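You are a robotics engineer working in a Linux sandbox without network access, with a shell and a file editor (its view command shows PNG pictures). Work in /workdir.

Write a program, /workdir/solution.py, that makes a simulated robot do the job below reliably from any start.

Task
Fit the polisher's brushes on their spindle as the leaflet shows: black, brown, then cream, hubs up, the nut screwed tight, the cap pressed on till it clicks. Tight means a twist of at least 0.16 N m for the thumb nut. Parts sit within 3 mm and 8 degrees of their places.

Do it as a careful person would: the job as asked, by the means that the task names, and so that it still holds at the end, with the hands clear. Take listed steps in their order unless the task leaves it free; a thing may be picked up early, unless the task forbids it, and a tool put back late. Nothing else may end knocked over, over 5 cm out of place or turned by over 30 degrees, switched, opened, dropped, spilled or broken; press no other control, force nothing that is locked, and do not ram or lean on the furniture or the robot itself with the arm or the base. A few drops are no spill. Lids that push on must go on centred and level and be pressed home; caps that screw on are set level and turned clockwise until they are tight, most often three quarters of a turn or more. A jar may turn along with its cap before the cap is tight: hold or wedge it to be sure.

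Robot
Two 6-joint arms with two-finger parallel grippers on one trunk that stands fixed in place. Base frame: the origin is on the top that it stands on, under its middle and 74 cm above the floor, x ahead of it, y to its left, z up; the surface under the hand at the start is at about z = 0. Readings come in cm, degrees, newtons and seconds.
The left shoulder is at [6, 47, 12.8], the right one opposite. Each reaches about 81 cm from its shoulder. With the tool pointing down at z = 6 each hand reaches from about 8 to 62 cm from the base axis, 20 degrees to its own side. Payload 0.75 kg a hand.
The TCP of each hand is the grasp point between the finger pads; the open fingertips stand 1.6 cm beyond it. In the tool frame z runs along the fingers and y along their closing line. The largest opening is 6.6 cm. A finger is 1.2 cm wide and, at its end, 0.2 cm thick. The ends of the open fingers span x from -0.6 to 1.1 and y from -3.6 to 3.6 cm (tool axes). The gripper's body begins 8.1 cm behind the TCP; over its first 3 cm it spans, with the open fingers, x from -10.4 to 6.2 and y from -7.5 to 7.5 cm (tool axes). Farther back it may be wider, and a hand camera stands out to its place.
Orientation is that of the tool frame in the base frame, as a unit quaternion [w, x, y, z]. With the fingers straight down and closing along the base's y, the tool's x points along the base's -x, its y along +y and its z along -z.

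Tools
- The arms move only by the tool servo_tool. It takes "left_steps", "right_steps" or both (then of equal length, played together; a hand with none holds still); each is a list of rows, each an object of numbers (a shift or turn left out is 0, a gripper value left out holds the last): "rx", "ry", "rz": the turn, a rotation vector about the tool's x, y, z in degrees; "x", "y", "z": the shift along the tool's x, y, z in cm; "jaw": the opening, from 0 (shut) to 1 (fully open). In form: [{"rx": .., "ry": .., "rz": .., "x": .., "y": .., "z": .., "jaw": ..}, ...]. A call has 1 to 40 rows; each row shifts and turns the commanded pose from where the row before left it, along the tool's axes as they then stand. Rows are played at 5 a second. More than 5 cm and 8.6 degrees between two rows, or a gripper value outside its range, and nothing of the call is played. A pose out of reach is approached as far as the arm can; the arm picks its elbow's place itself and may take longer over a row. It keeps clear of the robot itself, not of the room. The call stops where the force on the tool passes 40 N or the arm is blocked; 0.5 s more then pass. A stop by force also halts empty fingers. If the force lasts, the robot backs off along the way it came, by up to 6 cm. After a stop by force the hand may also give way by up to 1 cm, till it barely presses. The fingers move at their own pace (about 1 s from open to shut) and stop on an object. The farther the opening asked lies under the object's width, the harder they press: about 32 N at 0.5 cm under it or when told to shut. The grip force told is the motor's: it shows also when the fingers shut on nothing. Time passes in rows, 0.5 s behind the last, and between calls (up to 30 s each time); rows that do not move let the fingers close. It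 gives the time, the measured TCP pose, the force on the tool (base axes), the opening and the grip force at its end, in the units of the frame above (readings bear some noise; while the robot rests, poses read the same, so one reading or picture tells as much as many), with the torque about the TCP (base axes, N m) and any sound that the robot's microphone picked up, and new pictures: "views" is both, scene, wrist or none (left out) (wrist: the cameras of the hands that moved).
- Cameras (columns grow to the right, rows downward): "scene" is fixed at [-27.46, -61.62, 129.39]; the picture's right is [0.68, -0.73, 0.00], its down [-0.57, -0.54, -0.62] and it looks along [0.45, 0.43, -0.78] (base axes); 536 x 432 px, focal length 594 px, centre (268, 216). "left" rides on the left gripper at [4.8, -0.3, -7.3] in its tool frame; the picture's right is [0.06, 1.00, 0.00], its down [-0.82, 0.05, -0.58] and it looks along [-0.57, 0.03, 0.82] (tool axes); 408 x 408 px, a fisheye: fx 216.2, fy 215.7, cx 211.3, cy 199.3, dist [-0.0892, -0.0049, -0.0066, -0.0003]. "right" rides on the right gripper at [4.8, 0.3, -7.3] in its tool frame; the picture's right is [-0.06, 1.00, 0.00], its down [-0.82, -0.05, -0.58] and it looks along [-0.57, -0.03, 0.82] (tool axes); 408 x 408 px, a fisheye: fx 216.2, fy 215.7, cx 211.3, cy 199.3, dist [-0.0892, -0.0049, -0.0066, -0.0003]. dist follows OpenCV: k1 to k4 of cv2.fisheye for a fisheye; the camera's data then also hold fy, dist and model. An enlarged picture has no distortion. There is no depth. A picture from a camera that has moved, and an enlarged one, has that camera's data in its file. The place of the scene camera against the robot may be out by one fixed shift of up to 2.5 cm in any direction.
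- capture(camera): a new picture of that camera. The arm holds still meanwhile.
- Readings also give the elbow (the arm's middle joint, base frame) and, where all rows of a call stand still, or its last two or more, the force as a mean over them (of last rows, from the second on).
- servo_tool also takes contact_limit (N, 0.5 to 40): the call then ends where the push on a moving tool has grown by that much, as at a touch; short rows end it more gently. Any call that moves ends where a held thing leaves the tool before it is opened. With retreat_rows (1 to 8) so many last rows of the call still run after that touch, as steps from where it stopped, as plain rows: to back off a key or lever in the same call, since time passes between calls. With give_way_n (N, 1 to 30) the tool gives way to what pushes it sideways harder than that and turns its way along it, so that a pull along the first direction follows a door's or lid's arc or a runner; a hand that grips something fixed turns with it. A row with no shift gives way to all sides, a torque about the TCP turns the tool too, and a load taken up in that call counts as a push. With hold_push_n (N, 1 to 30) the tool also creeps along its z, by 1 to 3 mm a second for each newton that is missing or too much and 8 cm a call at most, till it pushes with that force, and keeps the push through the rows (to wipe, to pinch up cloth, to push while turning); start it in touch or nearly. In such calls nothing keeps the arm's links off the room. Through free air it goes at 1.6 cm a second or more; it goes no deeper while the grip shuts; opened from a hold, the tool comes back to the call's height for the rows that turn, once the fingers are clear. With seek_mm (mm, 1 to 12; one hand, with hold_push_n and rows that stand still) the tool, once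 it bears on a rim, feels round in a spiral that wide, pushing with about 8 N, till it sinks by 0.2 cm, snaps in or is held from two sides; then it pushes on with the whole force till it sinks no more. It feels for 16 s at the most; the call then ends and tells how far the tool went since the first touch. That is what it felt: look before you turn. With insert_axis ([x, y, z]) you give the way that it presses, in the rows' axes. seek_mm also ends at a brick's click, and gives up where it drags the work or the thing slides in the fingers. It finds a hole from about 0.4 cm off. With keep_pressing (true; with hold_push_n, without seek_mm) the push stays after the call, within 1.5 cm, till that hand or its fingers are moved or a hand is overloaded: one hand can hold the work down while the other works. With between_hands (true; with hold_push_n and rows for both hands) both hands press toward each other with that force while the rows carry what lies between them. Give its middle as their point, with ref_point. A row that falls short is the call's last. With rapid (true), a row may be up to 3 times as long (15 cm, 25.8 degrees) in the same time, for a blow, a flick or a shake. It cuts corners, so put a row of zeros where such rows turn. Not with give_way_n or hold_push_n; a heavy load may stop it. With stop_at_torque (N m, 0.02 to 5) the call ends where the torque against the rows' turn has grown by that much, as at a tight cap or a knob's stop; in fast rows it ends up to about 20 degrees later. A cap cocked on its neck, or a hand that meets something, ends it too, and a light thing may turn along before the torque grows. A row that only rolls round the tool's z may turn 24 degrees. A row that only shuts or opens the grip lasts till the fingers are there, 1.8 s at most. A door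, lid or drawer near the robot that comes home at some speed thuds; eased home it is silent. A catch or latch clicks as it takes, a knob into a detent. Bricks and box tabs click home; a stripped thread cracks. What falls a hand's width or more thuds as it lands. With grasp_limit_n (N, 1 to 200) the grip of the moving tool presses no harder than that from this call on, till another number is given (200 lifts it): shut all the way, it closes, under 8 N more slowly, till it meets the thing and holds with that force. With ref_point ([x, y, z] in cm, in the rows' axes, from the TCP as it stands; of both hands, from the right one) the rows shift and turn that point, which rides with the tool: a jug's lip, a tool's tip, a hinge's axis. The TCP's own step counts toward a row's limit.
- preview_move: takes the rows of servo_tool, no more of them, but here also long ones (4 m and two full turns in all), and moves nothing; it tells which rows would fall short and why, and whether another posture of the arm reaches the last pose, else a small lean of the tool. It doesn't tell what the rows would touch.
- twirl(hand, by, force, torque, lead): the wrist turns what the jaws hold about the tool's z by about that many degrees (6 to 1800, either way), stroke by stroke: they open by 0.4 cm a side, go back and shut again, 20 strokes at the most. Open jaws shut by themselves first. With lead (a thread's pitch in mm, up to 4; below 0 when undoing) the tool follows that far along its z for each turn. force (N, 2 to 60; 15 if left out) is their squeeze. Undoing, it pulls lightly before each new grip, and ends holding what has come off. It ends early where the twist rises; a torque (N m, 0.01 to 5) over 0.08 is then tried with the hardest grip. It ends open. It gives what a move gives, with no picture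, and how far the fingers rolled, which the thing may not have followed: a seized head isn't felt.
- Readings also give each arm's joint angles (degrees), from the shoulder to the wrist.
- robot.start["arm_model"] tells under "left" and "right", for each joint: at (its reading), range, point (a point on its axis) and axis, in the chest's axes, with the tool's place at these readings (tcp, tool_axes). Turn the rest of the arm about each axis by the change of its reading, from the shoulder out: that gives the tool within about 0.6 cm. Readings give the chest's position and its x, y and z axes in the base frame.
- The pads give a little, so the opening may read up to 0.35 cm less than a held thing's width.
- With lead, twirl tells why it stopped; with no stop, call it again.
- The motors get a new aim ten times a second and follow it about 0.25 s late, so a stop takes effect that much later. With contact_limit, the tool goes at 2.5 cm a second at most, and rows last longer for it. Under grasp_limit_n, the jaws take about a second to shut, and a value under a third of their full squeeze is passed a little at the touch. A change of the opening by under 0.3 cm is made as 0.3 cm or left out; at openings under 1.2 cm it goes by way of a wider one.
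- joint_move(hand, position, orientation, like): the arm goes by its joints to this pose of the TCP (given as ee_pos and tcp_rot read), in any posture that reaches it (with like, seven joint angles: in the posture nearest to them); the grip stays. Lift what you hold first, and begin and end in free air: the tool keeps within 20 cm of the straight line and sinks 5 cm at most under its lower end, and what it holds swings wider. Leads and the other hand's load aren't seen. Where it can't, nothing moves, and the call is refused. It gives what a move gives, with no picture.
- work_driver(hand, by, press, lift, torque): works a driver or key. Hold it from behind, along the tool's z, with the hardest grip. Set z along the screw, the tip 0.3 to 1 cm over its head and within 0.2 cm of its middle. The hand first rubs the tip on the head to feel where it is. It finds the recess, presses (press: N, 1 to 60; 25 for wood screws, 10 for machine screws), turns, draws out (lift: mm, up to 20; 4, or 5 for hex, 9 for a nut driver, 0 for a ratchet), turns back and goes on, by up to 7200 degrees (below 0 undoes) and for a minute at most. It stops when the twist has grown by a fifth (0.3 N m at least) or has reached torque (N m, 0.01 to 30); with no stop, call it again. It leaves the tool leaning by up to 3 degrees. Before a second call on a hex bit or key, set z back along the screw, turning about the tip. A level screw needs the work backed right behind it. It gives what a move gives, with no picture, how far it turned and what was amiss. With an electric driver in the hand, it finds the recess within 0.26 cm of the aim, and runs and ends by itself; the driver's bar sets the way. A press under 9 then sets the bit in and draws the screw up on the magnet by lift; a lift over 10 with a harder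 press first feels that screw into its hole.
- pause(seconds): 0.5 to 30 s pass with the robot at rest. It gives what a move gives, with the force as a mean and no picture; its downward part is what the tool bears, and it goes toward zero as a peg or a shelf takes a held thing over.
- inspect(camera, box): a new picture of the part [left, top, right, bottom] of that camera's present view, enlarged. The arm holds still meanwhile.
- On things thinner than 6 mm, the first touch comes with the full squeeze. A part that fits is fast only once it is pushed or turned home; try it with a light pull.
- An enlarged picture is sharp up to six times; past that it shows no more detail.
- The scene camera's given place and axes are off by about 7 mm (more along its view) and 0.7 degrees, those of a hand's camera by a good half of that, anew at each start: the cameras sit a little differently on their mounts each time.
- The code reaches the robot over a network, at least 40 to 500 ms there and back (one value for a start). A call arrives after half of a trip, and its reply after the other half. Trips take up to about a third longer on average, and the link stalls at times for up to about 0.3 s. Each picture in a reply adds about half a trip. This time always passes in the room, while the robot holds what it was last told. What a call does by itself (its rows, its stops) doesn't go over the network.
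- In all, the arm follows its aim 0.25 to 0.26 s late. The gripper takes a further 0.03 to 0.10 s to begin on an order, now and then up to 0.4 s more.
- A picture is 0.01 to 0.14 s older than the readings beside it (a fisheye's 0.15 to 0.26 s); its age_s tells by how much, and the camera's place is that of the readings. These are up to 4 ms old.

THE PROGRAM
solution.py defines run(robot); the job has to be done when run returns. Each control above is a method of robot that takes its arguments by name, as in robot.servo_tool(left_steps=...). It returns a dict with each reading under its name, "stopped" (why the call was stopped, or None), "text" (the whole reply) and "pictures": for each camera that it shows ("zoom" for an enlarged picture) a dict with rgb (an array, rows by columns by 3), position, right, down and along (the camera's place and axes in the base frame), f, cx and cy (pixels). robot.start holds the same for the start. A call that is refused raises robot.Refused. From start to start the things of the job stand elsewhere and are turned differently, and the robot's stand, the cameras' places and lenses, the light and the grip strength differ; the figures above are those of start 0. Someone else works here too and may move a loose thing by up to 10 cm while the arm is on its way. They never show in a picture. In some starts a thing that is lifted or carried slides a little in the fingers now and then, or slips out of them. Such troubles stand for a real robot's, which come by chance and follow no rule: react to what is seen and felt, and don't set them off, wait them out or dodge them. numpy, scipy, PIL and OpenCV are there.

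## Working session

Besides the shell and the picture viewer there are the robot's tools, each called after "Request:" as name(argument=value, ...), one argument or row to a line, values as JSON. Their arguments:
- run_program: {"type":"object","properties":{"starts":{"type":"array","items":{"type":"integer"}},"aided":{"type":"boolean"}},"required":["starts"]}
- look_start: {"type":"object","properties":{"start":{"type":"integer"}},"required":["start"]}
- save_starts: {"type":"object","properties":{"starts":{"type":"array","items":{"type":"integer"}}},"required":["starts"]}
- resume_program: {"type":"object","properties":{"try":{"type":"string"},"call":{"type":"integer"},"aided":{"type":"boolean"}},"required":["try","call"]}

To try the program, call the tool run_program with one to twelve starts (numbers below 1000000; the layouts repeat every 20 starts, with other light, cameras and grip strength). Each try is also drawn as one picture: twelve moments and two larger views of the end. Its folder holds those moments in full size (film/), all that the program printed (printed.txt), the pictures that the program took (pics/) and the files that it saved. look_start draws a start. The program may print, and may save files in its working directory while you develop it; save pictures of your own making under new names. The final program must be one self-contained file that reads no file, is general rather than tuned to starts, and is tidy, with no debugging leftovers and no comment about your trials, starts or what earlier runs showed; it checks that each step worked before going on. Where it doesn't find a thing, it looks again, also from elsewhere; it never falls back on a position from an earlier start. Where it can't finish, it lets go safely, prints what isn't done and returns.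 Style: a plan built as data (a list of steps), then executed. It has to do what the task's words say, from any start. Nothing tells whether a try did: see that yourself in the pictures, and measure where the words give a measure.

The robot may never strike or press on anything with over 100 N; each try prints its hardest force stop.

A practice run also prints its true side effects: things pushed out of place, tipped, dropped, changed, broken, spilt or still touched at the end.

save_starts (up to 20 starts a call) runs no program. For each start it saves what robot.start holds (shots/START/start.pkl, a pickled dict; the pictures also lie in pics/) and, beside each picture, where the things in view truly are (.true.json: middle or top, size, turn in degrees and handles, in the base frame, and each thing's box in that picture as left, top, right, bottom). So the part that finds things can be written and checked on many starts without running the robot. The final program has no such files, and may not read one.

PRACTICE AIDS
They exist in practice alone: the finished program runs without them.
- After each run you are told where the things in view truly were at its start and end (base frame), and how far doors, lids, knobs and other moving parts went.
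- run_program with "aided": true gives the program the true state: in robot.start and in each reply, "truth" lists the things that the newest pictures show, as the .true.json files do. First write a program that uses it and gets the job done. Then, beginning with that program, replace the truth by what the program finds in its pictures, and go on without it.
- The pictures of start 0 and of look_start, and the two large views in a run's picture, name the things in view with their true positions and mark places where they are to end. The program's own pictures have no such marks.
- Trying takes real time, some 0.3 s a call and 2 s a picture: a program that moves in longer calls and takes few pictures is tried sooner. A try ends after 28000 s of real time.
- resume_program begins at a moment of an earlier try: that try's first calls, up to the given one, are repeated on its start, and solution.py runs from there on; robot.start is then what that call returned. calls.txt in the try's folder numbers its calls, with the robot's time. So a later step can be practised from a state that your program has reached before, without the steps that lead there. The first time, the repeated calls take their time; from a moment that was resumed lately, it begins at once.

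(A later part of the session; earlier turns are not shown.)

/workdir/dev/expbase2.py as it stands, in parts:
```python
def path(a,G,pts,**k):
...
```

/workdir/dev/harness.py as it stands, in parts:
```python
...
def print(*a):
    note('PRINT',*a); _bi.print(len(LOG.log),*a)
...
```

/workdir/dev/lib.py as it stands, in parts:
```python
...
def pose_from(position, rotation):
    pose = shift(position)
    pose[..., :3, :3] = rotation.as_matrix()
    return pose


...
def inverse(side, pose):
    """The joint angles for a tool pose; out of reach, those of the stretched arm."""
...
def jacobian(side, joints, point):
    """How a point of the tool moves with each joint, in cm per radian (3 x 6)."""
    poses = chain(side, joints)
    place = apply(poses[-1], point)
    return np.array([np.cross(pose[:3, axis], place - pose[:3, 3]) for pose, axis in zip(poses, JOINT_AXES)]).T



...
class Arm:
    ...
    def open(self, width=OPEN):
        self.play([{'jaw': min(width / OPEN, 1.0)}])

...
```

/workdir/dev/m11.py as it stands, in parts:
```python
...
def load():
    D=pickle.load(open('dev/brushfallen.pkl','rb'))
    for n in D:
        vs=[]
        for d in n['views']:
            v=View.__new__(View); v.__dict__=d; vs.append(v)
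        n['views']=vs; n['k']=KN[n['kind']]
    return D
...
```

View /workdir/dev/s.png

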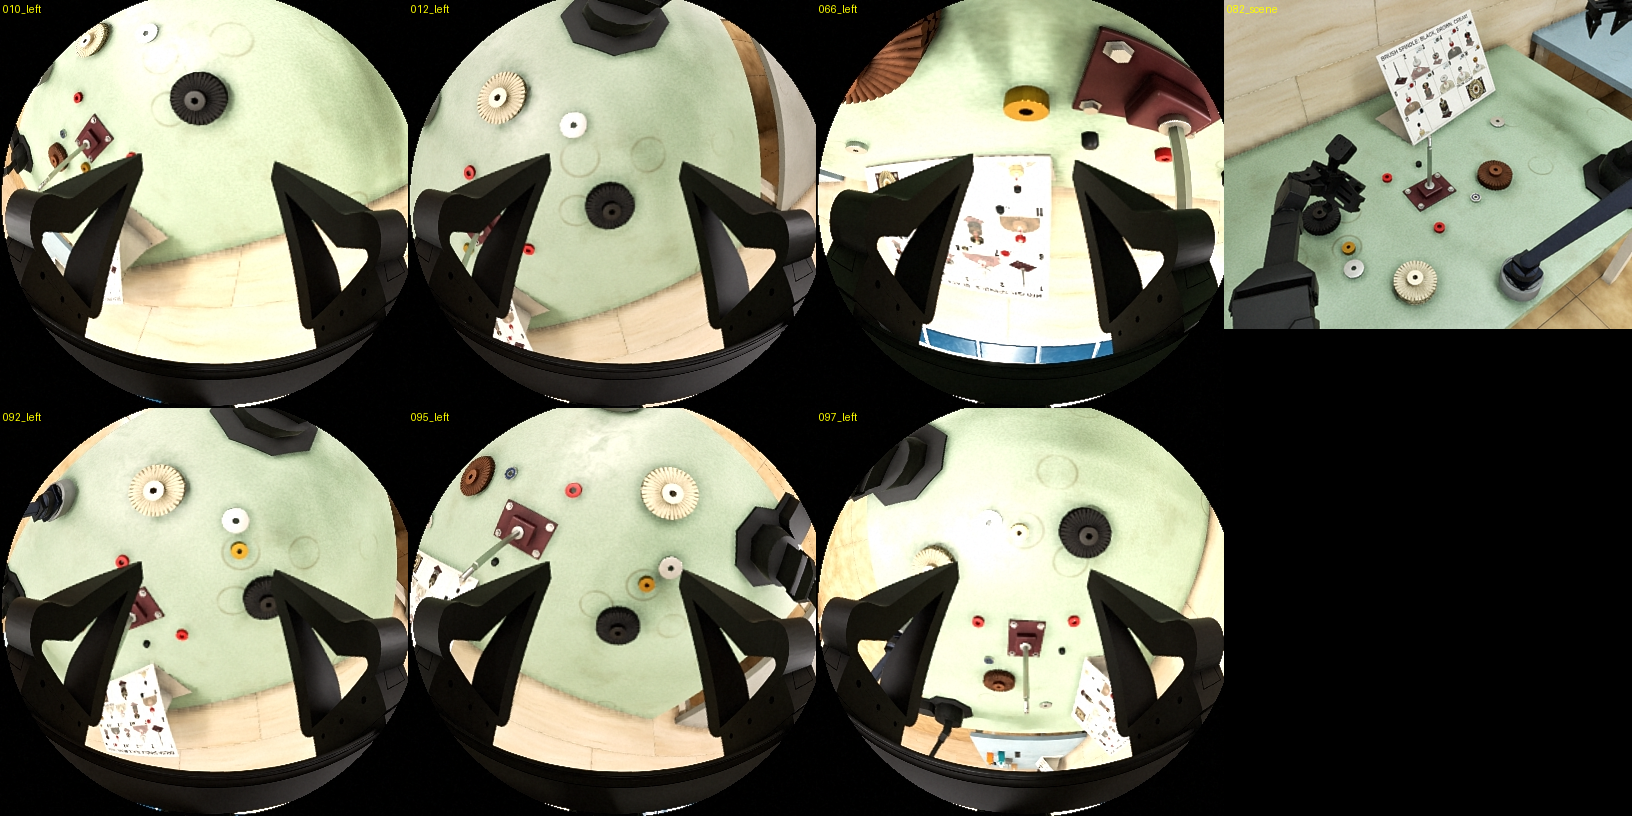

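```bash
cd /workdir; cat > dev/m10.py <<'EOF'
import sys,pickle,numpy as np
np.set_printoptions(precision=2,suppress=True,linewidth=200)
start,log,notes=pickle.load(open(sys.argv[1]+'/log.pkl','rb'))
side=sys.argv[4] if len(sys.argv)>4 else 'left'
for i in range(int(sys.argv[2]),min(int(sys.argv[3]),len(log))):
    n,k,r=log[i]
    rows=k.get(side+'_steps',[])
    print(i+1,n[:6],len(rows),{a:b for a,b in k.items() if 'steps' not in a},[x['jaw'] for x in rows if 'jaw' in x],np.array(r[side+'_ee_pos']),np.array(r[side+'_joint angles']),np.array(r[side+'_wrist_force']),r[side+'_gripper_width'],(r.get('stopped') or '')[:20])
EOF
python3 dev/m10.py runs/030_start109 660 690; grep 'spindle \[' runs/030_start109/notes.txt | cut -c1-300
```

```text
661 servo_ 23 {'stop_at_torque': 0.2} [] [35.94  1.26 20.99] [ 50.4  34.    0.   45.7  17.8  90.9 -55.7] [-4.8  4.8 -0.3] 3.3 
662 servo_ 1 {} [] [35.94  1.26 20.99] [ 50.3  33.8   0.   46.   18.   90.7 -55.9] [0.2 1.  8.3] 3.3 
663 servo_ 1 {} [0.7575757575757576] [35.98  1.29 20.98] [ 50.3  33.7   0.   46.3  18.   90.4 -56.1] [-4.5  4.4 -1.8] 5.02 
664 servo_ 28 {} [] [35.59  1.27 20.97] [ 63.4  33.4   0.   46.6 -17.4  90.6  66.5] [-3.3  6.6 -2.9] 5.02 
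665 servo_ 2 {} [] [35.54  1.17 21.01] [ 63.5  33.8   0.   45.9 -17.4  91.1  66.5] [-3.2  7.6 -3.5] 5.02 
666 servo_ 2 {'grasp_limit_n': 40} [0.0] [35.57  1.04 20.95] [ 63.6  33.9   0.   45.9 -17.7  90.7  66.7] [-1.3  4.2  0. ] 3.28 
667 servo_ 23 {'stop_at_torque': 0.2} [] [35.95  1.33 20.91] [ 50.3  33.6   0.   46.5  17.8  90.4 -55.7] [-4.9  4.2  0.1] 3.22 
668 servo_ 1 {} [] [35.95  1.33 20.9 ] [ 50.3  33.3   0.   47.   17.9  89.9 -55.5] [1.2 0.1 8.7] 3.22 
669 servo_ 1 {} [0.7575757575757576] [36.    1.31 20.9 ] [ 50.3  33.3   0.   47.1  17.8  89.7 -55.5] [-1.6  2.3 -0.7] 5.02 
670 servo_ 26 {} [] [35.59  1.15 21.01] [ 63.4  33.5   0.   46.3 -17.3  90.6  66. ] [-3.6  7.1 -2.6] 5.02 
671 servo_ 2 {} [] [35.61  1.14 21.02] [ 63.5  33.6   0.   46.3 -17.5  90.6  66.5] [-2.9  6.5 -3.5] 5.02 
672 servo_ 2 {'grasp_limit_n': 40} [0.0] [35.51  1.04 21.02] [ 63.7  34.2   0.   45.2 -17.6  91.4  66.6] [-4.5  8.5  0. ] 3.25 
673 servo_ 23 {'stop_at_torque': 0.2} [] [35.96  1.34 20.98] [ 50.3  33.6   0.   46.4  17.8  90.5 -55.5] [-3.6  4.9 -0.5] 3.22 
674 servo_ 1 {} [] [35.95  1.34 20.97] [ 50.3  33.2   0.   47.2  17.9  89.7 -55.5] [ 2.2 -1.8  8.1] 3.22 
675 servo_ 1 {} [0.7575757575757576] [36.03  1.3  20.95] [ 50.3  33.2   0.   47.2  17.8  89.5 -55.8] [ 3.  -2.5  1.9] 5.02 
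676 servo_ 25 {} [] [35.58  1.19 20.94] [ 63.5  33.8   0.   46.  -17.5  91.   66.3] [-2.5  4.2 -1.9] 5.02 
677 servo_ 2 {} [] [35.57  1.1  20.95] [ 63.6  33.8   0.   45.9 -17.6  90.9  66.6] [-3.6  7.5 -2.7] 5.02 
678 servo_ 2 {} [] [35.57  1.09 20.96] [ 63.6  33.8   0.   45.9 -17.6  90.9  66.6] [-1.5  3.8 -1.6] 5.02 
679 servo_ 2 {} [] [35.43  1.22 22.  ] [ 63.6  32.8   0.   45.9 -17.5  91.   66.1] [ 1.3 -3.6 -0.1] 5.02 
680 servo_ 2 {'grasp_limit_n': 40} [0.0] [35.29  1.1  22.5 ] [ 63.7  32.2   0.   45.9 -17.3  90.5  66. ] [ 4.7 -9.9  0.2] 0.94 
681 servo_ 9 {} [] [35.3  1.1 22.5] [ 63.7  32.2   0.   46.  -17.2  90.4  65.9] [-1.   0.6  5.6] 0.94 stopped in row 4 (le
682 servo_ 9 {} [] [35.31  1.1  22.51] [ 63.5  32.7   0.   44.8 -16.6  91.4  65. ] [-0.6  1.3  5.4] 0.94 stopped in row 3 (le
683 servo_ 9 {} [] [35.31  1.1  22.51] [ 63.5  32.6   0.   45.  -16.7  91.2  65. ] [-0.9  0.6  3.8] 0.94 stopped in row 3 (le
684 servo_ 9 {} [] [35.31  1.1  22.51] [ 63.5  32.6   0.   45.  -16.7  91.2  65. ] [0.  0.7 3.7] 0.94 stopped in row 3 (le
685 servo_ 9 {} [] [35.3   1.1  22.51] [ 63.5  32.4   0.   45.4 -16.7  90.9  65. ] [-0.8  1.4  4.1] 0.94 stopped in row 3 (le
686 servo_ 9 {} [] [35.3   1.1  22.51] [ 63.5  32.4   0.   45.4 -16.7  90.9  64.9] [-1.4  0.2  3.7] 0.94 stopped in row 3 (le
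687 servo_ 9 {} [] [35.31  1.11 22.52] [ 63.4  32.6   0.   45.  -16.3  91.2  64.3] [-0.1  0.7  5.4] 0.94 stopped in row 3 (le
688 servo_ 1 {} [1.0] [35.33  1.09 22.34] [ 63.4  32.6   0.   45.4 -16.4  91.   64.3] [ 2.2 -2.5  1.8] 6.58 
689 servo_ 9 {} [] [31.95  7.65 31.8 ] [ 63.5  20.5   0.   46.2 -16.8 103.3  61.4] [ 2.7 -5.6  2.5] 6.58 
690 servo_ 33 {} [] [31.55 56.8  33.63] [-22.2 -19.2   0.   89.3   1.7 100.1   3.6] [3.2 0.1 3.1] 6.58 
[46] spindle [35.84  0.92  0.  ] -0.0 left 54.9 [array([-0.21,  0.16, -0.17,  0.16, -0.09,  5.44,  0.05, -0.06,  0.02, -0.14,  0.02,  0.1 , -0.38, -0.38,  0.14]), array([ 0.43,  0.41, -0.28, -1.4 , -0.3 ,  1.04, -0.05,  0.06,  0.11,  0.27,  0.63,  0.05, -0.16,  0.12, -0.07])]
```

View /workdir/runs/030_start109/film.png

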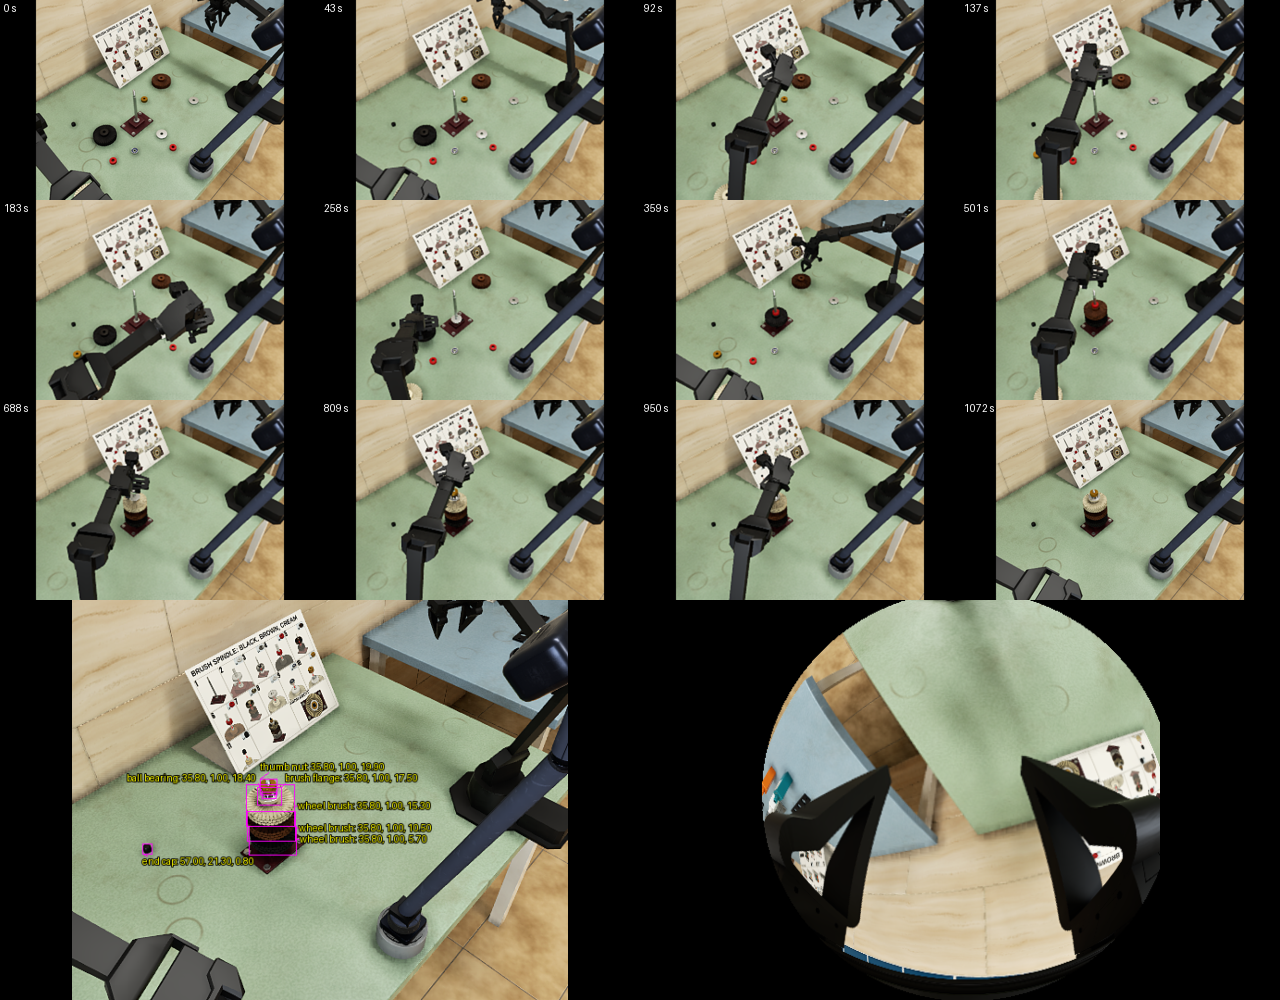

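```bash
cd /workdir; cat > dev/m11.py <<'EOF'
import sys,pickle,numpy as np
sys.path.insert(0,'dev')
from lib import *
np.set_printoptions(precision=2,suppress=True,linewidth=200)
def leads(run,side='left'):
    start,log,notes=pickle.load(open(run+'/log.pkl','rb'))
    rd=lambda r:pose_from(np.array(r[side+'_ee_pos']),Rotation.from_quat(np.roll(r[side+'_tcp_rot'],-1)))
    aim=rd(start); out=[]
    for i,(n,k,r) in enumerate(log):
        if n=='joint_move' and k['hand']==side: aim=pose_from(np.array(k['position']),Rotation.from_quat(np.roll(k['orientation'],-1)))
        if n=='servo_tool' and side+'_steps' in k:
            for x in k[side+'_steps']:
                aim=aim@pose_from(np.array([x.get(a,0.) for a in 'xyz']),Rotation.from_rotvec([x.get('r'+a,0.) for a in 'xyz'],degrees=True))
            if r.get('stopped'): aim=rd(r)
            out.append((i+1,len(k[side+'_steps']),np.degrees(inverse(side,rd(r))),np.degrees(inverse(side,aim)-inverse(side,rd(r))),r[side+'_gripper_width']))
    return out
if __name__=='__main__':
  for i,n,j,l,w in leads(sys.argv[1]):
    if int(sys.argv[2])<=i<=int(sys.argv[3]): print(i,n,j,l,w)
EOF
python3 dev/m11.py runs/030_start109 572 681 | awk '$2>1' | cut -c1-110
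```

```text
572 14 [-62.54  25.79  51.71  16.49  82.94 -44.52] [-0.14 -0.85 -0.09  0.13 -0.02  0.29] 6.6
574 5 [-63.42  36.28  35.62  18.54  98.05 -64.65] [-0.13  1.05 -1.52  0.2   0.8   0.27] 4.99
575 5 [-63.46  34.08  45.68  17.8   91.04 -66.69] [-0.12 -1.11  0.16 -0.15 -0.23  0.16] 4.99
576 2 [-63.48  33.9   45.82  17.54  90.81 -66.65] [-0.1  -1.08  0.12 -0.04 -0.07  0.32] 4.99
577 2 [-63.5   33.89  45.78  17.55  90.87 -66.65] [-0.07 -1.13  0.17 -0.05 -0.07  0.5 ] 4.99
578 2 [-63.59  33.8   45.93  17.52  90.75 -66.2 ] [ 0.03 -1.04  0.02 -0.02  0.05  0.05] 3.25
579 23 [-50.44  33.7   46.21 -17.59  90.55  54.92] [-0.15  0.95 -1.58 -0.27  0.91  0.61] 3.25
582 24 [-63.39  34.22  44.86  17.93  91.43 -66.21] [-0.16  0.45 -0.25  0.34  0.05  0.24] 5.04
583 2 [-63.44  34.07  45.24  17.61  91.33 -66.11] [-0.15 -1.37  0.75 -0.13 -0.51  0.1 ] 5.04
584 2 [-63.5   34.06  45.24  17.52  91.16 -66.21] [-0.08 -1.36  0.75 -0.04 -0.33  0.2 ] 3.3
585 23 [-50.37  33.51  46.43 -17.97  90.18  54.87] [-0.21  0.93 -1.51  0.06  1.03  0.66] 3.3
588 23 [-63.48  33.74  45.69  17.9   90.79 -65.99] [-0.12  0.71 -0.79  0.16  0.43 -0.11] 4.99
589 2 [-63.48  34.23  45.82  17.45  91.39 -66.51] [-0.11  0.23  0.45 -0.01 -0.1   0.25] 4.99
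590 2 [-63.51  33.87  46.04  17.46  91.01 -66.46] [-0.07 -1.32  0.25  0.02 -0.4   0.31] 4.99
591 2 [-63.48  33.29  46.16  17.36  90.18 -66.26] [-0.08 -0.78 -1.18  0.14  0.39  0.19] 4.99
592 2 [-63.49  33.4   45.81  17.52  90.48 -66.17] [-0.06 -0.89 -0.83 -0.01  0.09  0.11] 3.3
593 27 [-50.47  33.6   45.58 -17.79  90.76  55.33] [-0.12  0.63 -0.74  0.03  0.27  0.2 ] 3.3
596 25 [-63.42  33.99  44.84  17.76  91.07 -65.93] [-0.13  0.25 -0.02  0.11 -0.01 -0.15] 4.99
597 2 [-63.41  33.89  45.7   17.68  90.96 -66.53] [-0.16 -1.14  0.5  -0.1   0.01  0.27] 4.99
598 2 [-63.47  33.97  45.83  17.24  91.18 -66.28] [-0.12 -1.28  0.45  0.27 -0.23  0.14] 4.99
599 2 [-63.5   33.73  46.17  17.3   90.96 -66.47] [-0.09 -1.14  0.11  0.45 -0.1   0.32] 4.99
600 2 [-63.68  33.75  46.14  17.59  90.74 -66.42] [ 0.09 -1.15  0.15  0.16  0.12  0.27] 3.22
601 27 [-50.4   33.64  46.37 -17.38  90.49  55.16] [-0.19  0.48 -1.24 -0.32  0.31  0.36] 3.22
604 24 [-63.36  34.13  44.53  17.71  91.38 -65.91] [-0.21  0.01  0.58  0.15 -0.56 -0.14] 5.02
605 2 [-63.42  33.79  45.66  17.75  90.99 -66.03] [-0.2  -1.17  0.47  0.02 -0.15 -0.21] 5.02
606 2 [-63.42  33.65  45.93  17.71  90.77 -66.22] [-0.22 -1.04  0.3  -0.06  0.03 -0.16] 5.02
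607 2 [-63.42  33.75  45.83  17.52  90.89 -66.33] [-0.24  0.21  0.36  0.04 -0.02 -0.08] 5.02
608 2 [-63.59  33.75  45.86  17.49  90.81 -66.52] [-0.07  0.21  0.33  0.06  0.07  0.11] 3.25
609 21 [-50.42  33.38  46.6  -17.61  90.14  54.94] [-0.16  0.58 -1.18 -0.18  0.44  0.59] 3.25
612 22 [-63.55  33.32  46.    17.34  90.25 -66.42] [-0.13  0.65 -0.6   0.32  0.34  0.03] 5.04
613 2 [-63.58  33.94  45.1   17.4   91.14 -66.38] [-0.17  0.26  0.22  0.35 -0.26  0.06] 5.04
614 2 [-63.55  33.74  46.13  17.63  90.84 -66.38] [-0.14 -1.07  0.08  0.18  0.05  0.1 ] 5.04
615 2 [-63.57  33.57  45.8   17.75  90.79 -66.44] [-0.08 -0.88 -0.19  0.01  0.14  0.2 ] 5.04
616 2 [-63.77  33.26  45.91  17.77  90.75 -66.38] [ 0.12 -0.57 -0.29 -0.01  0.18  0.14] 3.28
617 26 [-50.3   33.27  46.02 -17.76  90.63  55.02] [-0.13  0.83 -0.36 -0.03  0.12  0.51] 3.25
620 23 [-63.48  33.52  46.08  17.42  90.41 -66.36] [-0.16  0.6  -0.44  0.22  0.35  0.2 ] 4.97
621 2 [-63.5   33.58  45.94  17.47  90.6  -66.33] [-0.13  0.67 -0.42  0.22  0.42  0.2 ] 4.97
622 2 [-63.5   33.56  46.    17.47  90.55 -66.35] [-0.11  0.78 -0.52  0.25  0.63  0.24] 4.97
623 2 [-63.52  33.99  45.48  17.5   91.27 -66.24] [-0.07  0.46 -0.07  0.24  0.09  0.16] 4.97
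624 2 [-63.54  34.15  45.36  17.49  91.19 -66.04] [-0.05  0.3   0.05  0.25  0.17 -0.04] 3.3
625 29 [-50.29  33.48  46.77 -18.01  89.99  55.51] [-0.14  0.86 -1.16  0.22  1.18  0.01] 3.3
628 29 [-63.27  33.69  46.18  17.4   90.65 -65.8 ] [-0.29  0.66 -0.58  0.35  0.53 -0.3 ] 5.02
629 2 [-63.43  34.43  44.82  17.62  91.66 -66.17] [-0.22 -0.04  0.61  0.19 -0.34 -0.18] 5.02
630 2 [-63.47  34.36  45.2   17.77  91.18 -66.3 ] [-0.2  -1.56  0.87 -0.01 -0.19 -0.11] 5.02
631 2 [-63.4   34.12  45.28  17.66  91.1  -66.24] [-0.27 -1.61  1.07 -0.11 -0.24 -0.17] 5.02
632 2 [-63.5   33.58  46.14  17.47  90.4  -66.4 ] [-0.17 -1.08  0.21  0.08  0.46 -0.01] 3.3
633 23 [-50.28  33.52  46.34 -17.77  90.47  55.32] [-0.15  0.58 -0.6  -0.1   0.54  0.21] 3.22
636 23 [-63.44  33.63  46.09  17.38  90.73 -66.52] [-0.26  0.48 -0.37  0.26  0.3   0.09] 5.02
637 2 [-63.44  33.66  46.01  17.38  90.77 -66.51] [-0.27  0.52 -0.41  0.33  0.35  0.2 ] 5.02
638 2 [-63.49  33.62  46.12  17.5   90.44 -66.73] [-0.22  0.56 -0.52  0.21  0.69  0.41] 3.25
639 23 [-50.31  33.48  46.53 -18.02  90.13  55.6 ] [-0.12  0.74 -0.99  0.16  1.05 -0.07] 3.25
642 23 [-63.53  33.86  45.88  17.63  90.72 -66.48] [-0.19  0.38 -0.35  0.15  0.47  0.27] 5.04
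643 2 [-63.5   33.96  45.31  17.69  91.03 -66.43] [-0.1  -1.62  0.2   0.03  0.26  0.32] 5.04
644 2 [-63.5   33.61  46.1   17.68  90.85 -66.42] [-0.08 -1.36  0.54 -0.04  0.39  0.37] 5.04
645 2 [-63.77  33.61  46.07  17.65  90.79 -66.35] [ 0.2  -1.36  0.57 -0.01  0.44  0.31] 3.25
646 23 [-50.2   33.52  46.4  -17.92  90.48  55.65] [-0.19  0.67 -0.59  0.05  0.78 -0.12] 3.22
649 25 [-63.45  33.46  46.86  17.25  90.22 -66.02] [-0.24  0.74 -1.07  0.31  1.06  0.03] 5.02
650 2 [-63.48  33.73  46.31  17.43  90.85 -66.23] [-0.22  0.63 -0.81  0.26  0.71  0.11] 5.02
651 2 [-63.47  33.76  46.32  17.53  90.76 -66.24] [-0.22  0.62 -1.05  0.21  0.84  0.09] 5.02
652 2 [-63.52  33.94  45.66  17.75  91.09 -66.61] [-0.16  0.45 -0.62 -0.01  0.58  0.43] 5.02
653 2 [-63.61  33.99  45.53  17.87  90.89 -66.71] [-0.07  0.4  -0.49 -0.13  0.78  0.53] 3.3
654 23 [-50.53  33.88  45.72 -17.62  90.78  55.16] [ 0.13  0.42 -0.56 -0.25  0.79  0.37] 3.3
657 23 [-63.4   33.51  46.42  17.59  90.45 -66.08] [-0.25  0.79 -1.28  0.04  1.14  0.06] 4.99
658 2 [-63.38  33.8   45.87  17.59  90.7  -66.09] [-0.31  0.63 -1.02 -0.    1.13 -0.03] 4.99
659 2 [-63.54  33.84  45.73  17.62  90.85 -66.21] [-0.19  0.58 -0.88 -0.06  1.09 -0.01] 4.99
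660 2 [-63.56  34.2   45.13  17.5   91.34 -66.48] [-0.17  0.22 -0.28  0.06  0.6   0.26] 3.3
661 23 [-50.34  34.05  45.54 -17.91  91.02  55.7 ] [-0.05  0.33 -0.61  0.04  0.93 -0.17] 3.3
664 28 [-63.41  33.47  46.49  17.47  90.69 -66.53] [-0.27  0.92 -1.58  0.04  1.28  0.27] 5.02
665 2 [-63.51  33.71  46.    17.49  90.96 -66.55] [-0.2   0.83 -1.37  0.05  1.12  0.41] 5.02
666 2 [-63.61  33.89  45.86  17.67  90.77 -66.78] [-0.1   0.65 -1.24 -0.13  1.31  0.64] 3.28
667 23 [-50.33  33.66  46.37 -17.78  90.44  55.55] [-0.06  0.91 -1.8  -0.08  1.61 -0.03] 3.22
670 26 [-63.44  33.66  46.09  17.37  90.74 -66.06] [-0.25  0.92 -1.54  0.18  1.32  0.05] 5.02
671 2 [-63.5   33.56  46.3   17.59  90.52 -66.62] [-0.2   1.07 -1.86  0.04  1.64  0.49] 5.02
672 2 [-63.66  34.12  45.31  17.66  91.34 -66.58] [-0.03  0.52 -0.87 -0.04  0.82  0.45] 3.25
673 23 [-50.32  33.54  46.46 -17.78  90.33  55.42] [-0.08  1.2  -2.23 -0.09  2.    0.11] 3.22
676 25 [-63.48  33.77  46.04  17.52  90.94 -66.41] [-0.2   0.97 -1.82  0.07  1.41  0.45] 5.02
677 2 [-63.59  33.81  46.    17.7   90.79 -66.65] [-0.08  0.94 -1.88 -0.11  1.54  0.75] 5.02
678 2 [-63.6   33.85  45.92  17.7   90.84 -66.64] [ 0.04  0.88 -1.87 -0.2   1.56  0.92] 5.02
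679 2 [-63.6   32.82  45.73  17.5   91.05 -66.21] [ 0.11 -0.49 -1.71 -0.09  1.39  0.66] 5.02
680 2 [-63.72  32.19  45.93  17.32  90.52 -66.02] [ 0.23  0.15 -1.91  0.09  1.92  0.48] 0.94
681 9 [-63.71  32.18  45.94  17.3   90.5  -65.9 ] [0. 0. 0. 0. 0. 0.] 0.94
```

```bash
cd /workdir; cat > dev/m12.py <<'EOF'
import sys,pickle,glob,os,numpy as np
sys.path.insert(0,'dev')
from lib import *
np.set_printoptions(precision=2,suppress=True,linewidth=200)
def series(run,side='left'):
    start,log,notes=pickle.load(open(run+'/log.pkl','rb'))
    rd=lambda r:pose_from(np.array(r[side+'_ee_pos']),Rotation.from_quat(np.roll(r[side+'_tcp_rot'],-1)))
    aim=rd(start); out=[]; q0=inverse(side,aim)
    for i,(n,k,r) in enumerate(log):
        if n=='joint_move' and k['hand']==side: aim=pose_from(np.array(k['position']),Rotation.from_quat(np.roll(k['orientation'],-1))); out.append(None)
        if n=='servo_tool' and side+'_steps' in k:
            A=[aim]
            for x in k[side+'_steps']:
                A.append(A[-1]@pose_from(np.array([x.get(a,0.) for a in 'xyz']),Rotation.from_rotvec([x.get('r'+a,0.) for a in 'xyz'],degrees=True)))
            aim=A[-1]; q=inverse(side,rd(r))
            if r.get('stopped'): aim=rd(r); out.append(None)
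            elif len(A)>2:
                J=np.degrees(inverse(side,np.array(A)))
                # direction: last monotone run of the aim longer than 1.8 deg, or the joint itself moved that way
                d=np.zeros(6)
                for j in range(6):
                    s=np.diff(J[:,j]); s=s[abs(s)>.02]
                    if len(s)==0: continue
                    sg=np.sign(s[-1]); m=np.where(np.sign(s)!=sg)[0]; tot=abs(s[(m[-1]+1 if len(m) else 0):].sum())
                    if tot>2.5 or (len(m)==0 and sg*np.degrees(q-q0)[j]>.2): d[j]=sg
                p=r[side+'_ee_pos']; w=r[side+'_gripper_width']; f=r[side+'_gripper_force']
                free=p[2]>27.5 or f<1 and p[2]>4 and w>3
                if free and len(k)==1: out.append((i+1,d,J[-1]-np.degrees(q),np.degrees(q),len(A)))
            q0=q
    return out
if not os.path.exists('dev/leads.pkl'):
    pickle.dump({r:series(r) for r in glob.glob('runs/027_*')+glob.glob('runs/030_*') if os.path.exists(r+'/log.pkl')},open('dev/leads.pkl','wb'))
D=pickle.load(open('dev/leads.pkl','rb'))
for own,cross in ((.5,0),(.5,.15),(.5,.25),(.5,.35),(.5,.5),(.35,.2),(.7,.35),(.7,.5),(.25,.1)):
    E=[[] for _ in range(6)];F=[[] for _ in range(6)]
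    for run,S in D.items():
        sl=np.array([[-0.2, -0.8, -0.4, -0.4, -0.3, -0.3], [0.2, 0.2, 0.4, 0.4, 0.2, 0.3]])
        for s in S:
            if s is None: continue
            i,d,l,q,n=s
            for j in range(6):
                if d[j]==0: continue
                k=int(d[j]>0); e=l[j]-sl[k,j]; E[j].append(e)
                if n<5: F[j].append(e)
                sl[k,j]+=np.clip(own*e,-.29,.29); sl[1-k,j]+=np.clip(own*e,-.29,.29)*cross/own
    print(own,cross,np.array([np.sqrt(np.mean(np.square(e))) for e in E]),'short',np.array([np.sqrt(np.mean(np.square(e))) for e in F]),np.array([np.percentile(np.abs(e),99) for e in F]))
for run,S in sorted(D.items())[:30]:
    S=[s for s in S if s]; d=np.array([s[1] for s in S]); l=np.array([s[2] for s in S])
    print(run[5:],[tuple(np.round([np.median(l[d[:,j]==g,j]) for g in (-1,1)],2).tolist()) for j in (1,2,4)])
EOF
python3 dev/m12.py
```

```text
0.5 0 [0.27 0.36 0.46 0.37 0.34 0.46] short [0.23 0.29 0.46 0.41 0.35 0.52] [0.81 0.99 1.19 1.75 0.93 1.88]
0.5 0.15 [0.27 0.36 0.46 0.36 0.33 0.45] short [0.21 0.29 0.46 0.41 0.35 0.51] [0.73 1.02 1.2  1.71 0.94 1.87]
0.5 0.25 [0.27 0.36 0.45 0.36 0.33 0.45] short [0.2  0.3  0.46 0.41 0.35 0.5 ] [0.67 1.04 1.17 1.7  0.97 1.86]
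0.5 0.35 [0.27 0.35 0.45 0.37 0.33 0.44] short [0.2  0.3  0.46 0.42 0.36 0.5 ] [0.6  1.06 1.17 1.66 1.   1.89]
0.5 0.5 [0.31 0.41 0.45 0.48 0.34 0.48] short [0.22 0.38 0.46 0.57 0.38 0.55] [0.62 0.96 1.24 1.5  1.04 1.95]
0.35 0.2 [0.27 0.35 0.45 0.36 0.32 0.44] short [0.2  0.29 0.45 0.41 0.35 0.49] [0.65 1.03 1.16 1.7  0.93 1.84]
0.7 0.35 [0.27 0.36 0.46 0.37 0.34 0.45] short [0.21 0.31 0.47 0.42 0.36 0.51] [0.64 1.07 1.21 1.71 0.98 1.88]
0.7 0.5 [0.28 0.36 0.46 0.37 0.34 0.45] short [0.2  0.31 0.47 0.42 0.37 0.51] [0.58 1.11 1.2  1.67 1.   1.9 ]
0.25 0.1 [0.27 0.35 0.45 0.36 0.32 0.44] short [0.2  0.29 0.45 0.42 0.34 0.5 ] [0.71 0.98 1.12 1.75 0.93 1.84]
027_start1 [(-1.73, -0.27), (-0.83, -0.13), (-0.34, 0.12)]
027_start12 [(-1.68, -0.21), (-0.97, -0.03), (-0.27, 0.15)]
027_start13 [(-1.52, -0.18), (-1.05, -0.11), (-0.3, 0.21)]
027_start14 [(-1.63, -0.26), (-0.86, -0.02), (-0.31, 0.16)]
027_start16 [(-1.32, -0.17), (-0.63, -0.08), (-0.29, 0.03)]
027_start17 [(-1.73, -0.22), (-0.94, -0.13), (-0.25, 0.14)]
027_start18 [(-1.78, -0.21), (-1.06, -0.17), (-0.27, 0.2)]
027_start19 [(-1.71, -0.21), (-1.03, -0.11), (-0.36, 0.16)]
027_start2 [(-1.66, -0.2), (-1.05, -0.07), (-0.21, 0.1)]
027_start3 [(-1.46, -0.16), (-0.94, -0.01), (-0.36, 0.16)]
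027_start8 [(-1.72, -0.2), (-1.07, -0.07), (-0.24, 0.26)]
027_start9 [(-1.85, -0.21), (-0.92, 0.05), (-0.3, 0.07)]
030_start100 [(-1.55, -0.01), (-0.97, -0.1), (-0.16, 0.09)]
030_start101 [(-1.17, 0.26), (-1.87, -0.54), (0.08, 0.73)]
030_start103 [(-1.42, -0.09), (-0.77, -0.04), (-0.17, 0.09)]
030_start104 [(-1.06, 0.1), (-0.61, 0.21), (-0.43, 0.14)]
030_start105 [(-1.38, -0.23), (-0.62, -0.0), (-0.39, -0.15)]
030_start106 [(-1.1, 0.22), (-0.72, -0.08), (-0.12, 0.32)]
030_start107 [(-1.39, -0.04), (-0.68, -0.0), (-0.28, 0.18)]
030_start108 [(-1.52, 0.04), (-0.95, -0.08), (-0.24, 0.39)]
030_start109 [(-1.64, 0.0), (-0.84, -0.13), (-0.21, 0.21)]
030_start110 [(-1.17, -0.05), (-0.91, -0.05), (-0.3, 0.23)]
030_start111 [(-1.25, -0.08), (-0.86, -0.07), (-0.25, 0.12)]
```

```bash
cd /workdir; cat > dev/m13.py <<'EOF'
import sys,pickle,numpy as np
sys.path.insert(0,'dev')
from lib import *
np.set_printoptions(precision=2,suppress=True,linewidth=200)
D=pickle.load(open('dev/leads.pkl','rb'))
mid=np.array([[-.25,-1.6,-.95,-.3,-.28,-.3],[.25,-.2,-.08,.3,.15,.3]])
for run in sys.argv[1:]:
    S=[s for s in D['runs/'+run] if s and np.all(s[1][[1,2]]!=0)]
    out=[]
    for i,d,l,q,n in S:
        dq=np.where(d==0,0,l-mid[(d>0).astype(int),range(6)])
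        dq[[3,5]]=0
        out.append((i,*(jacobian('left',np.radians(q),(0,0,0))@np.radians(dq))))
    out=np.array(out); print(run)
    for a in range(0,1000,60):
        m=(out[:,0]>=a)&(out[:,0]<a+60)
        if m.sum()>2: print('  ',a,m.sum(),np.median(out[m,1:],0))
EOF
python3 dev/m13.py 030_start101 030_start104 030_start109 027_start1; python3 - <<'EOF'
import pickle
s,log,n=pickle.load(open('/workdir/runs/030_start101/log.pkl','rb'))
for i in (2,3,4,60): print(log[i][0],str(log[i][1])[:300],'\n',log[i][2]['text'][:900],'\n')
EOF
```

```text
030_start101
   0 16 [ 0.09  0.03 -0.15]
   60 15 [0.19 0.09 0.04]
   120 10 [ 0.09 -0.07  0.06]
   180 11 [ 0.04 -0.08  0.21]
   240 9 [ 0.03 -0.04  0.35]
   300 11 [ 0.11 -0.01  0.18]
   360 7 [ 0.11 -0.13  0.19]
   420 10 [ 0.14 -0.3   0.24]
   480 10 [ 0.23 -0.27  0.24]
   540 11 [ 0.17 -0.11  0.12]
   600 15 [ 0.39 -0.1   0.18]
   660 11 [0.4  0.08 0.  ]
   720 10 [ 0.03 -0.11 -0.9 ]
030_start104
   0 18 [ 0.08  0.06 -0.15]
   60 9 [ 0.02 -0.01 -0.19]
   120 10 [ 0.04 -0.08 -0.17]
   180 6 [ 0.03 -0.06 -0.52]
   240 11 [ 0.08 -0.03 -0.49]
   300 5 [ 0.02 -0.07 -0.34]
   360 9 [-0.01 -0.07 -0.49]
   420 8 [ 0.01 -0.06 -0.66]
   480 10 [-0.08  0.08 -0.73]
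   540 11 [-0.01  0.03 -0.58]
   600 10 [-0.03 -0.03 -0.64]
   660 4 [-0.04 -0.04 -0.66]
030_start109
   0 16 [ 0.07  0.08 -0.02]
   60 16 [-0.01 -0.01 -0.02]
   120 13 [ 0.   -0.    0.12]
   180 10 [0.   0.02 0.14]
   240 10 [0.02 0.02 0.18]
   300 12 [ 0.13  0.04 -0.18]
   360 7 [ 0.01 -0.02 -0.05]
   420 8 [ 0.08 -0.01 -0.02]
   480 10 [ 0.08 -0.1  -0.34]
   540 9 [ 0.08  0.   -0.9 ]
   600 16 [-0.04  0.09 -0.94]
   660 6 [-0.02  0.07 -0.72]
027_start1
   0 15 [ 0.05  0.04 -0.05]
   60 9 [-0.08  0.01 -0.14]
   120 12 [ 0.01 -0.03  0.11]
   180 7 [ 0.02 -0.05  0.22]
   240 6 [0.14 0.1  0.2 ]
   300 10 [0.02 0.01 0.04]
   360 8 [-0.05  0.03  0.1 ]
   420 8 [-0.   -0.02  0.06]
   480 13 [-0.01  0.07 -0.03]
   540 12 [0.08 0.1  0.06]
   600 10 [0.09 0.1  0.04]
   660 9 [-0.02  0.03  0.06]
servo_tool {'right_steps': [{'x': -0.8483796725570372, 'y': -1.6983253768750473, 'z': -0.2958349602791728, 'rx': 0.6090377449318488, 'ry': -2.146119326453388, 'rz': 3.395810311441557}, {'x': -0.5892810849631758, 'y': -1.5006848074816688, 'z': -0.20099058755701904, 'rx': 0.11706975281036318, 'ry': -1.7477973379 
 clock: 5.8
left_ee_pos: [30.07, 46.99, 32.4]
left_tcp_rot: [-0.008, 0.0, 1.0, 0.001]
left_wrist_force: [-0.5, -0.1, 0.1]
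left_mean force: [-0.02, 0.03, 1.09]
left_torque: [0.05, 0.01, 0.02]
left_gripper_width: 6.59
left_gripper_force: 0.1
left_joint angles: [0.1, -19.0, 0.0, 91.0, -0.1, 108.9, 0.1]
left_elbow: [1.8, 46.99, 43.1]
right_ee_pos: [32.42, -56.76, 33.65]
right_tcp_rot: [0.083, 0.17, 0.982, -0.012]
right_wrist_force: [-3.1, 1.1, -3.8]
right_mean force: [-2.25, 1.11, -2.75]
right_torque: [-0.08, -0.02, -0.03]
right_gripper_width: 6.59
right_gripper_force: 0.1
right_joint angles: [-20.6, -17.6, 0.0, 87.9, 0.4, 100.2, -0.8]
right_elbow: [2.79, -45.8, 43.22]
right joints allow a turn about the tool's z of: [170.0, -170.0]
chest position: [0.0, -0.01, 12.81]
chest axes: [[1.0, 0.0, 0.0], [0.0, 1.0, 0.0], [0.0, 0.0, 1.0]] 

servo_tool {'left_steps': [{'jaw': 1.0}]} 
 clock: 6.8
left_ee_pos: [30.06, 46.99, 32.38]
left_tcp_rot: [-0.008, 0.0, 1.0, 0.001]
left_wrist_force: [0.7, 0.1, 0.8]
left_mean force: [0.13, -0.37, 0.58]
left_torque: [0.04, 0.02, 0.01]
left_gripper_width: 6.59
left_gripper_force: 0.1
left_joint angles: [0.1, -19.0, 0.0, 91.1, -0.1, 108.9, 0.1]
left_elbow: [1.91, 47.01, 43.12]
right_ee_pos: [32.43, -56.76, 33.66]
right_tcp_rot: [0.084, 0.17, 0.982, -0.012]
right_wrist_force: [-0.9, 0.8, -2.2]
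right_mean force: [-1.91, 0.84, -2.35]
right_torque: [-0.03, 0.07, -0.03]
right_gripper_width: 6.59
right_gripper_force: 0.1
right_joint angles: [-20.6, -17.6, 0.0, 87.8, 0.4, 100.2, -0.8]
right_elbow: [2.79, -45.8, 43.22]
left joints allow a turn about the tool's z of: [170.0, -170.0]
chest position: [0.0, -0.01, 12.81]
chest axes: [[1.0, 0.0, 0.0], [0.0, 1.0, 0.0], [0.0, 0.0, 1.0]] 

servo_tool {'left_steps': [{'x': -1.1998126583881685, 'y': 1.2227813323536054, 'z': -0.10027992818709919, 'rx': 0.713813463111072, 'ry': 0.8774408730403713, 'rz': -6.7997731139861}, {'x': -1.2175177759296503, 'y': 1.2358354301615364, 'z': -0.09287110681953692, 'rx': 0.3487294673600273, 'ry': 0.5189856392399937 
 clock: 9.2
left_ee_pos: [36.37, 58.09, 31.62]
left_tcp_rot: [-0.047, -0.382, 0.923, -0.019]
left_wrist_force: [-3.1, -2.7, -3.6]
left_torque: [0.08, -0.04, 0.01]
left_gripper_width: 6.59
left_gripper_force: 0.1
left_joint angles: [-21.4, -1.0, 0.0, 74.3, 2.4, 112.0, 24.3]
left_elbow: [11.11, 49.0, 42.89]
right_ee_pos: [32.45, -56.77, 33.68]
right_tcp_rot: [0.084, 0.171, 0.982, -0.012]
right_wrist_force: [-0.6, 0.4, -0.5]
right_torque: [-0.02, 0.02, -0.01]
right_gripper_width: 6.59
right_gripper_force: 0.1
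right_joint angles: [-20.6, -17.6, 0.0, 87.8, 0.4, 100.1, -0.8]
right_elbow: [2.79, -45.8, 43.22]
left joints allow a turn about the tool's z of: [200.0, -150.0]
chest position: [0.0, -0.01, 12.81]
chest axes: [[1.0, 0.0, 0.0], [0.0, 1.0, 0.0], [0.0, 0.0, 1.0]] 

capture {'camera': 'right'} 
 taken 
```

```bash
cd /workdir; python3 - <<'EOF'
import pickle,re,collections
C=collections.Counter(); where=collections.defaultdict(list)
for run in ('030_start104','030_start109','030_start101'):
    s,log,n=pickle.load(open(f'/workdir/runs/{run}/log.pkl','rb'))
    for i,(nm,k,r) in enumerate(log):
        if nm in('servo_tool','joint_move'):
            for l in r['text'].split('\n'):
                if re.match(r'(clock|left_|right_|chest|left joints|right joints)',l): continue
                t=re.sub(r'[-\d.]+','#',l)[:260]; C[t]+=1; where[t].append((run[-3:],i+1))
for t,c in C.most_common(): print(c,t,where[t][:12])
EOF
```

```text
382 stops so far: #, the hardest at # N [('104', 438), ('104', 439), ('104', 440), ('104', 441), ('104', 443), ('104', 444), ('104', 445), ('104', 449), ('104', 450), ('104', 451), ('104', 454), ('104', 455)]
9 stopped in row # (left hand): the force on the tool passed its limit at # N (the readings are from after the stop); the commanded pose is now the measured one [('104', 438), ('109', 526), ('109', 681), ('109', 682), ('109', 683), ('109', 684), ('109', 685), ('109', 686), ('109', 687)]
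2 stopped in row # (left hand): the torque grew by the amount asked; the commanded pose is now the measured one [('104', 614), ('101', 706)]
2 heard: snap [('104', 674), ('101', 771)]
1 stopped in row # (left hand): the held thing left the tool; the commanded pose is now the measured one [('109', 89)]
```

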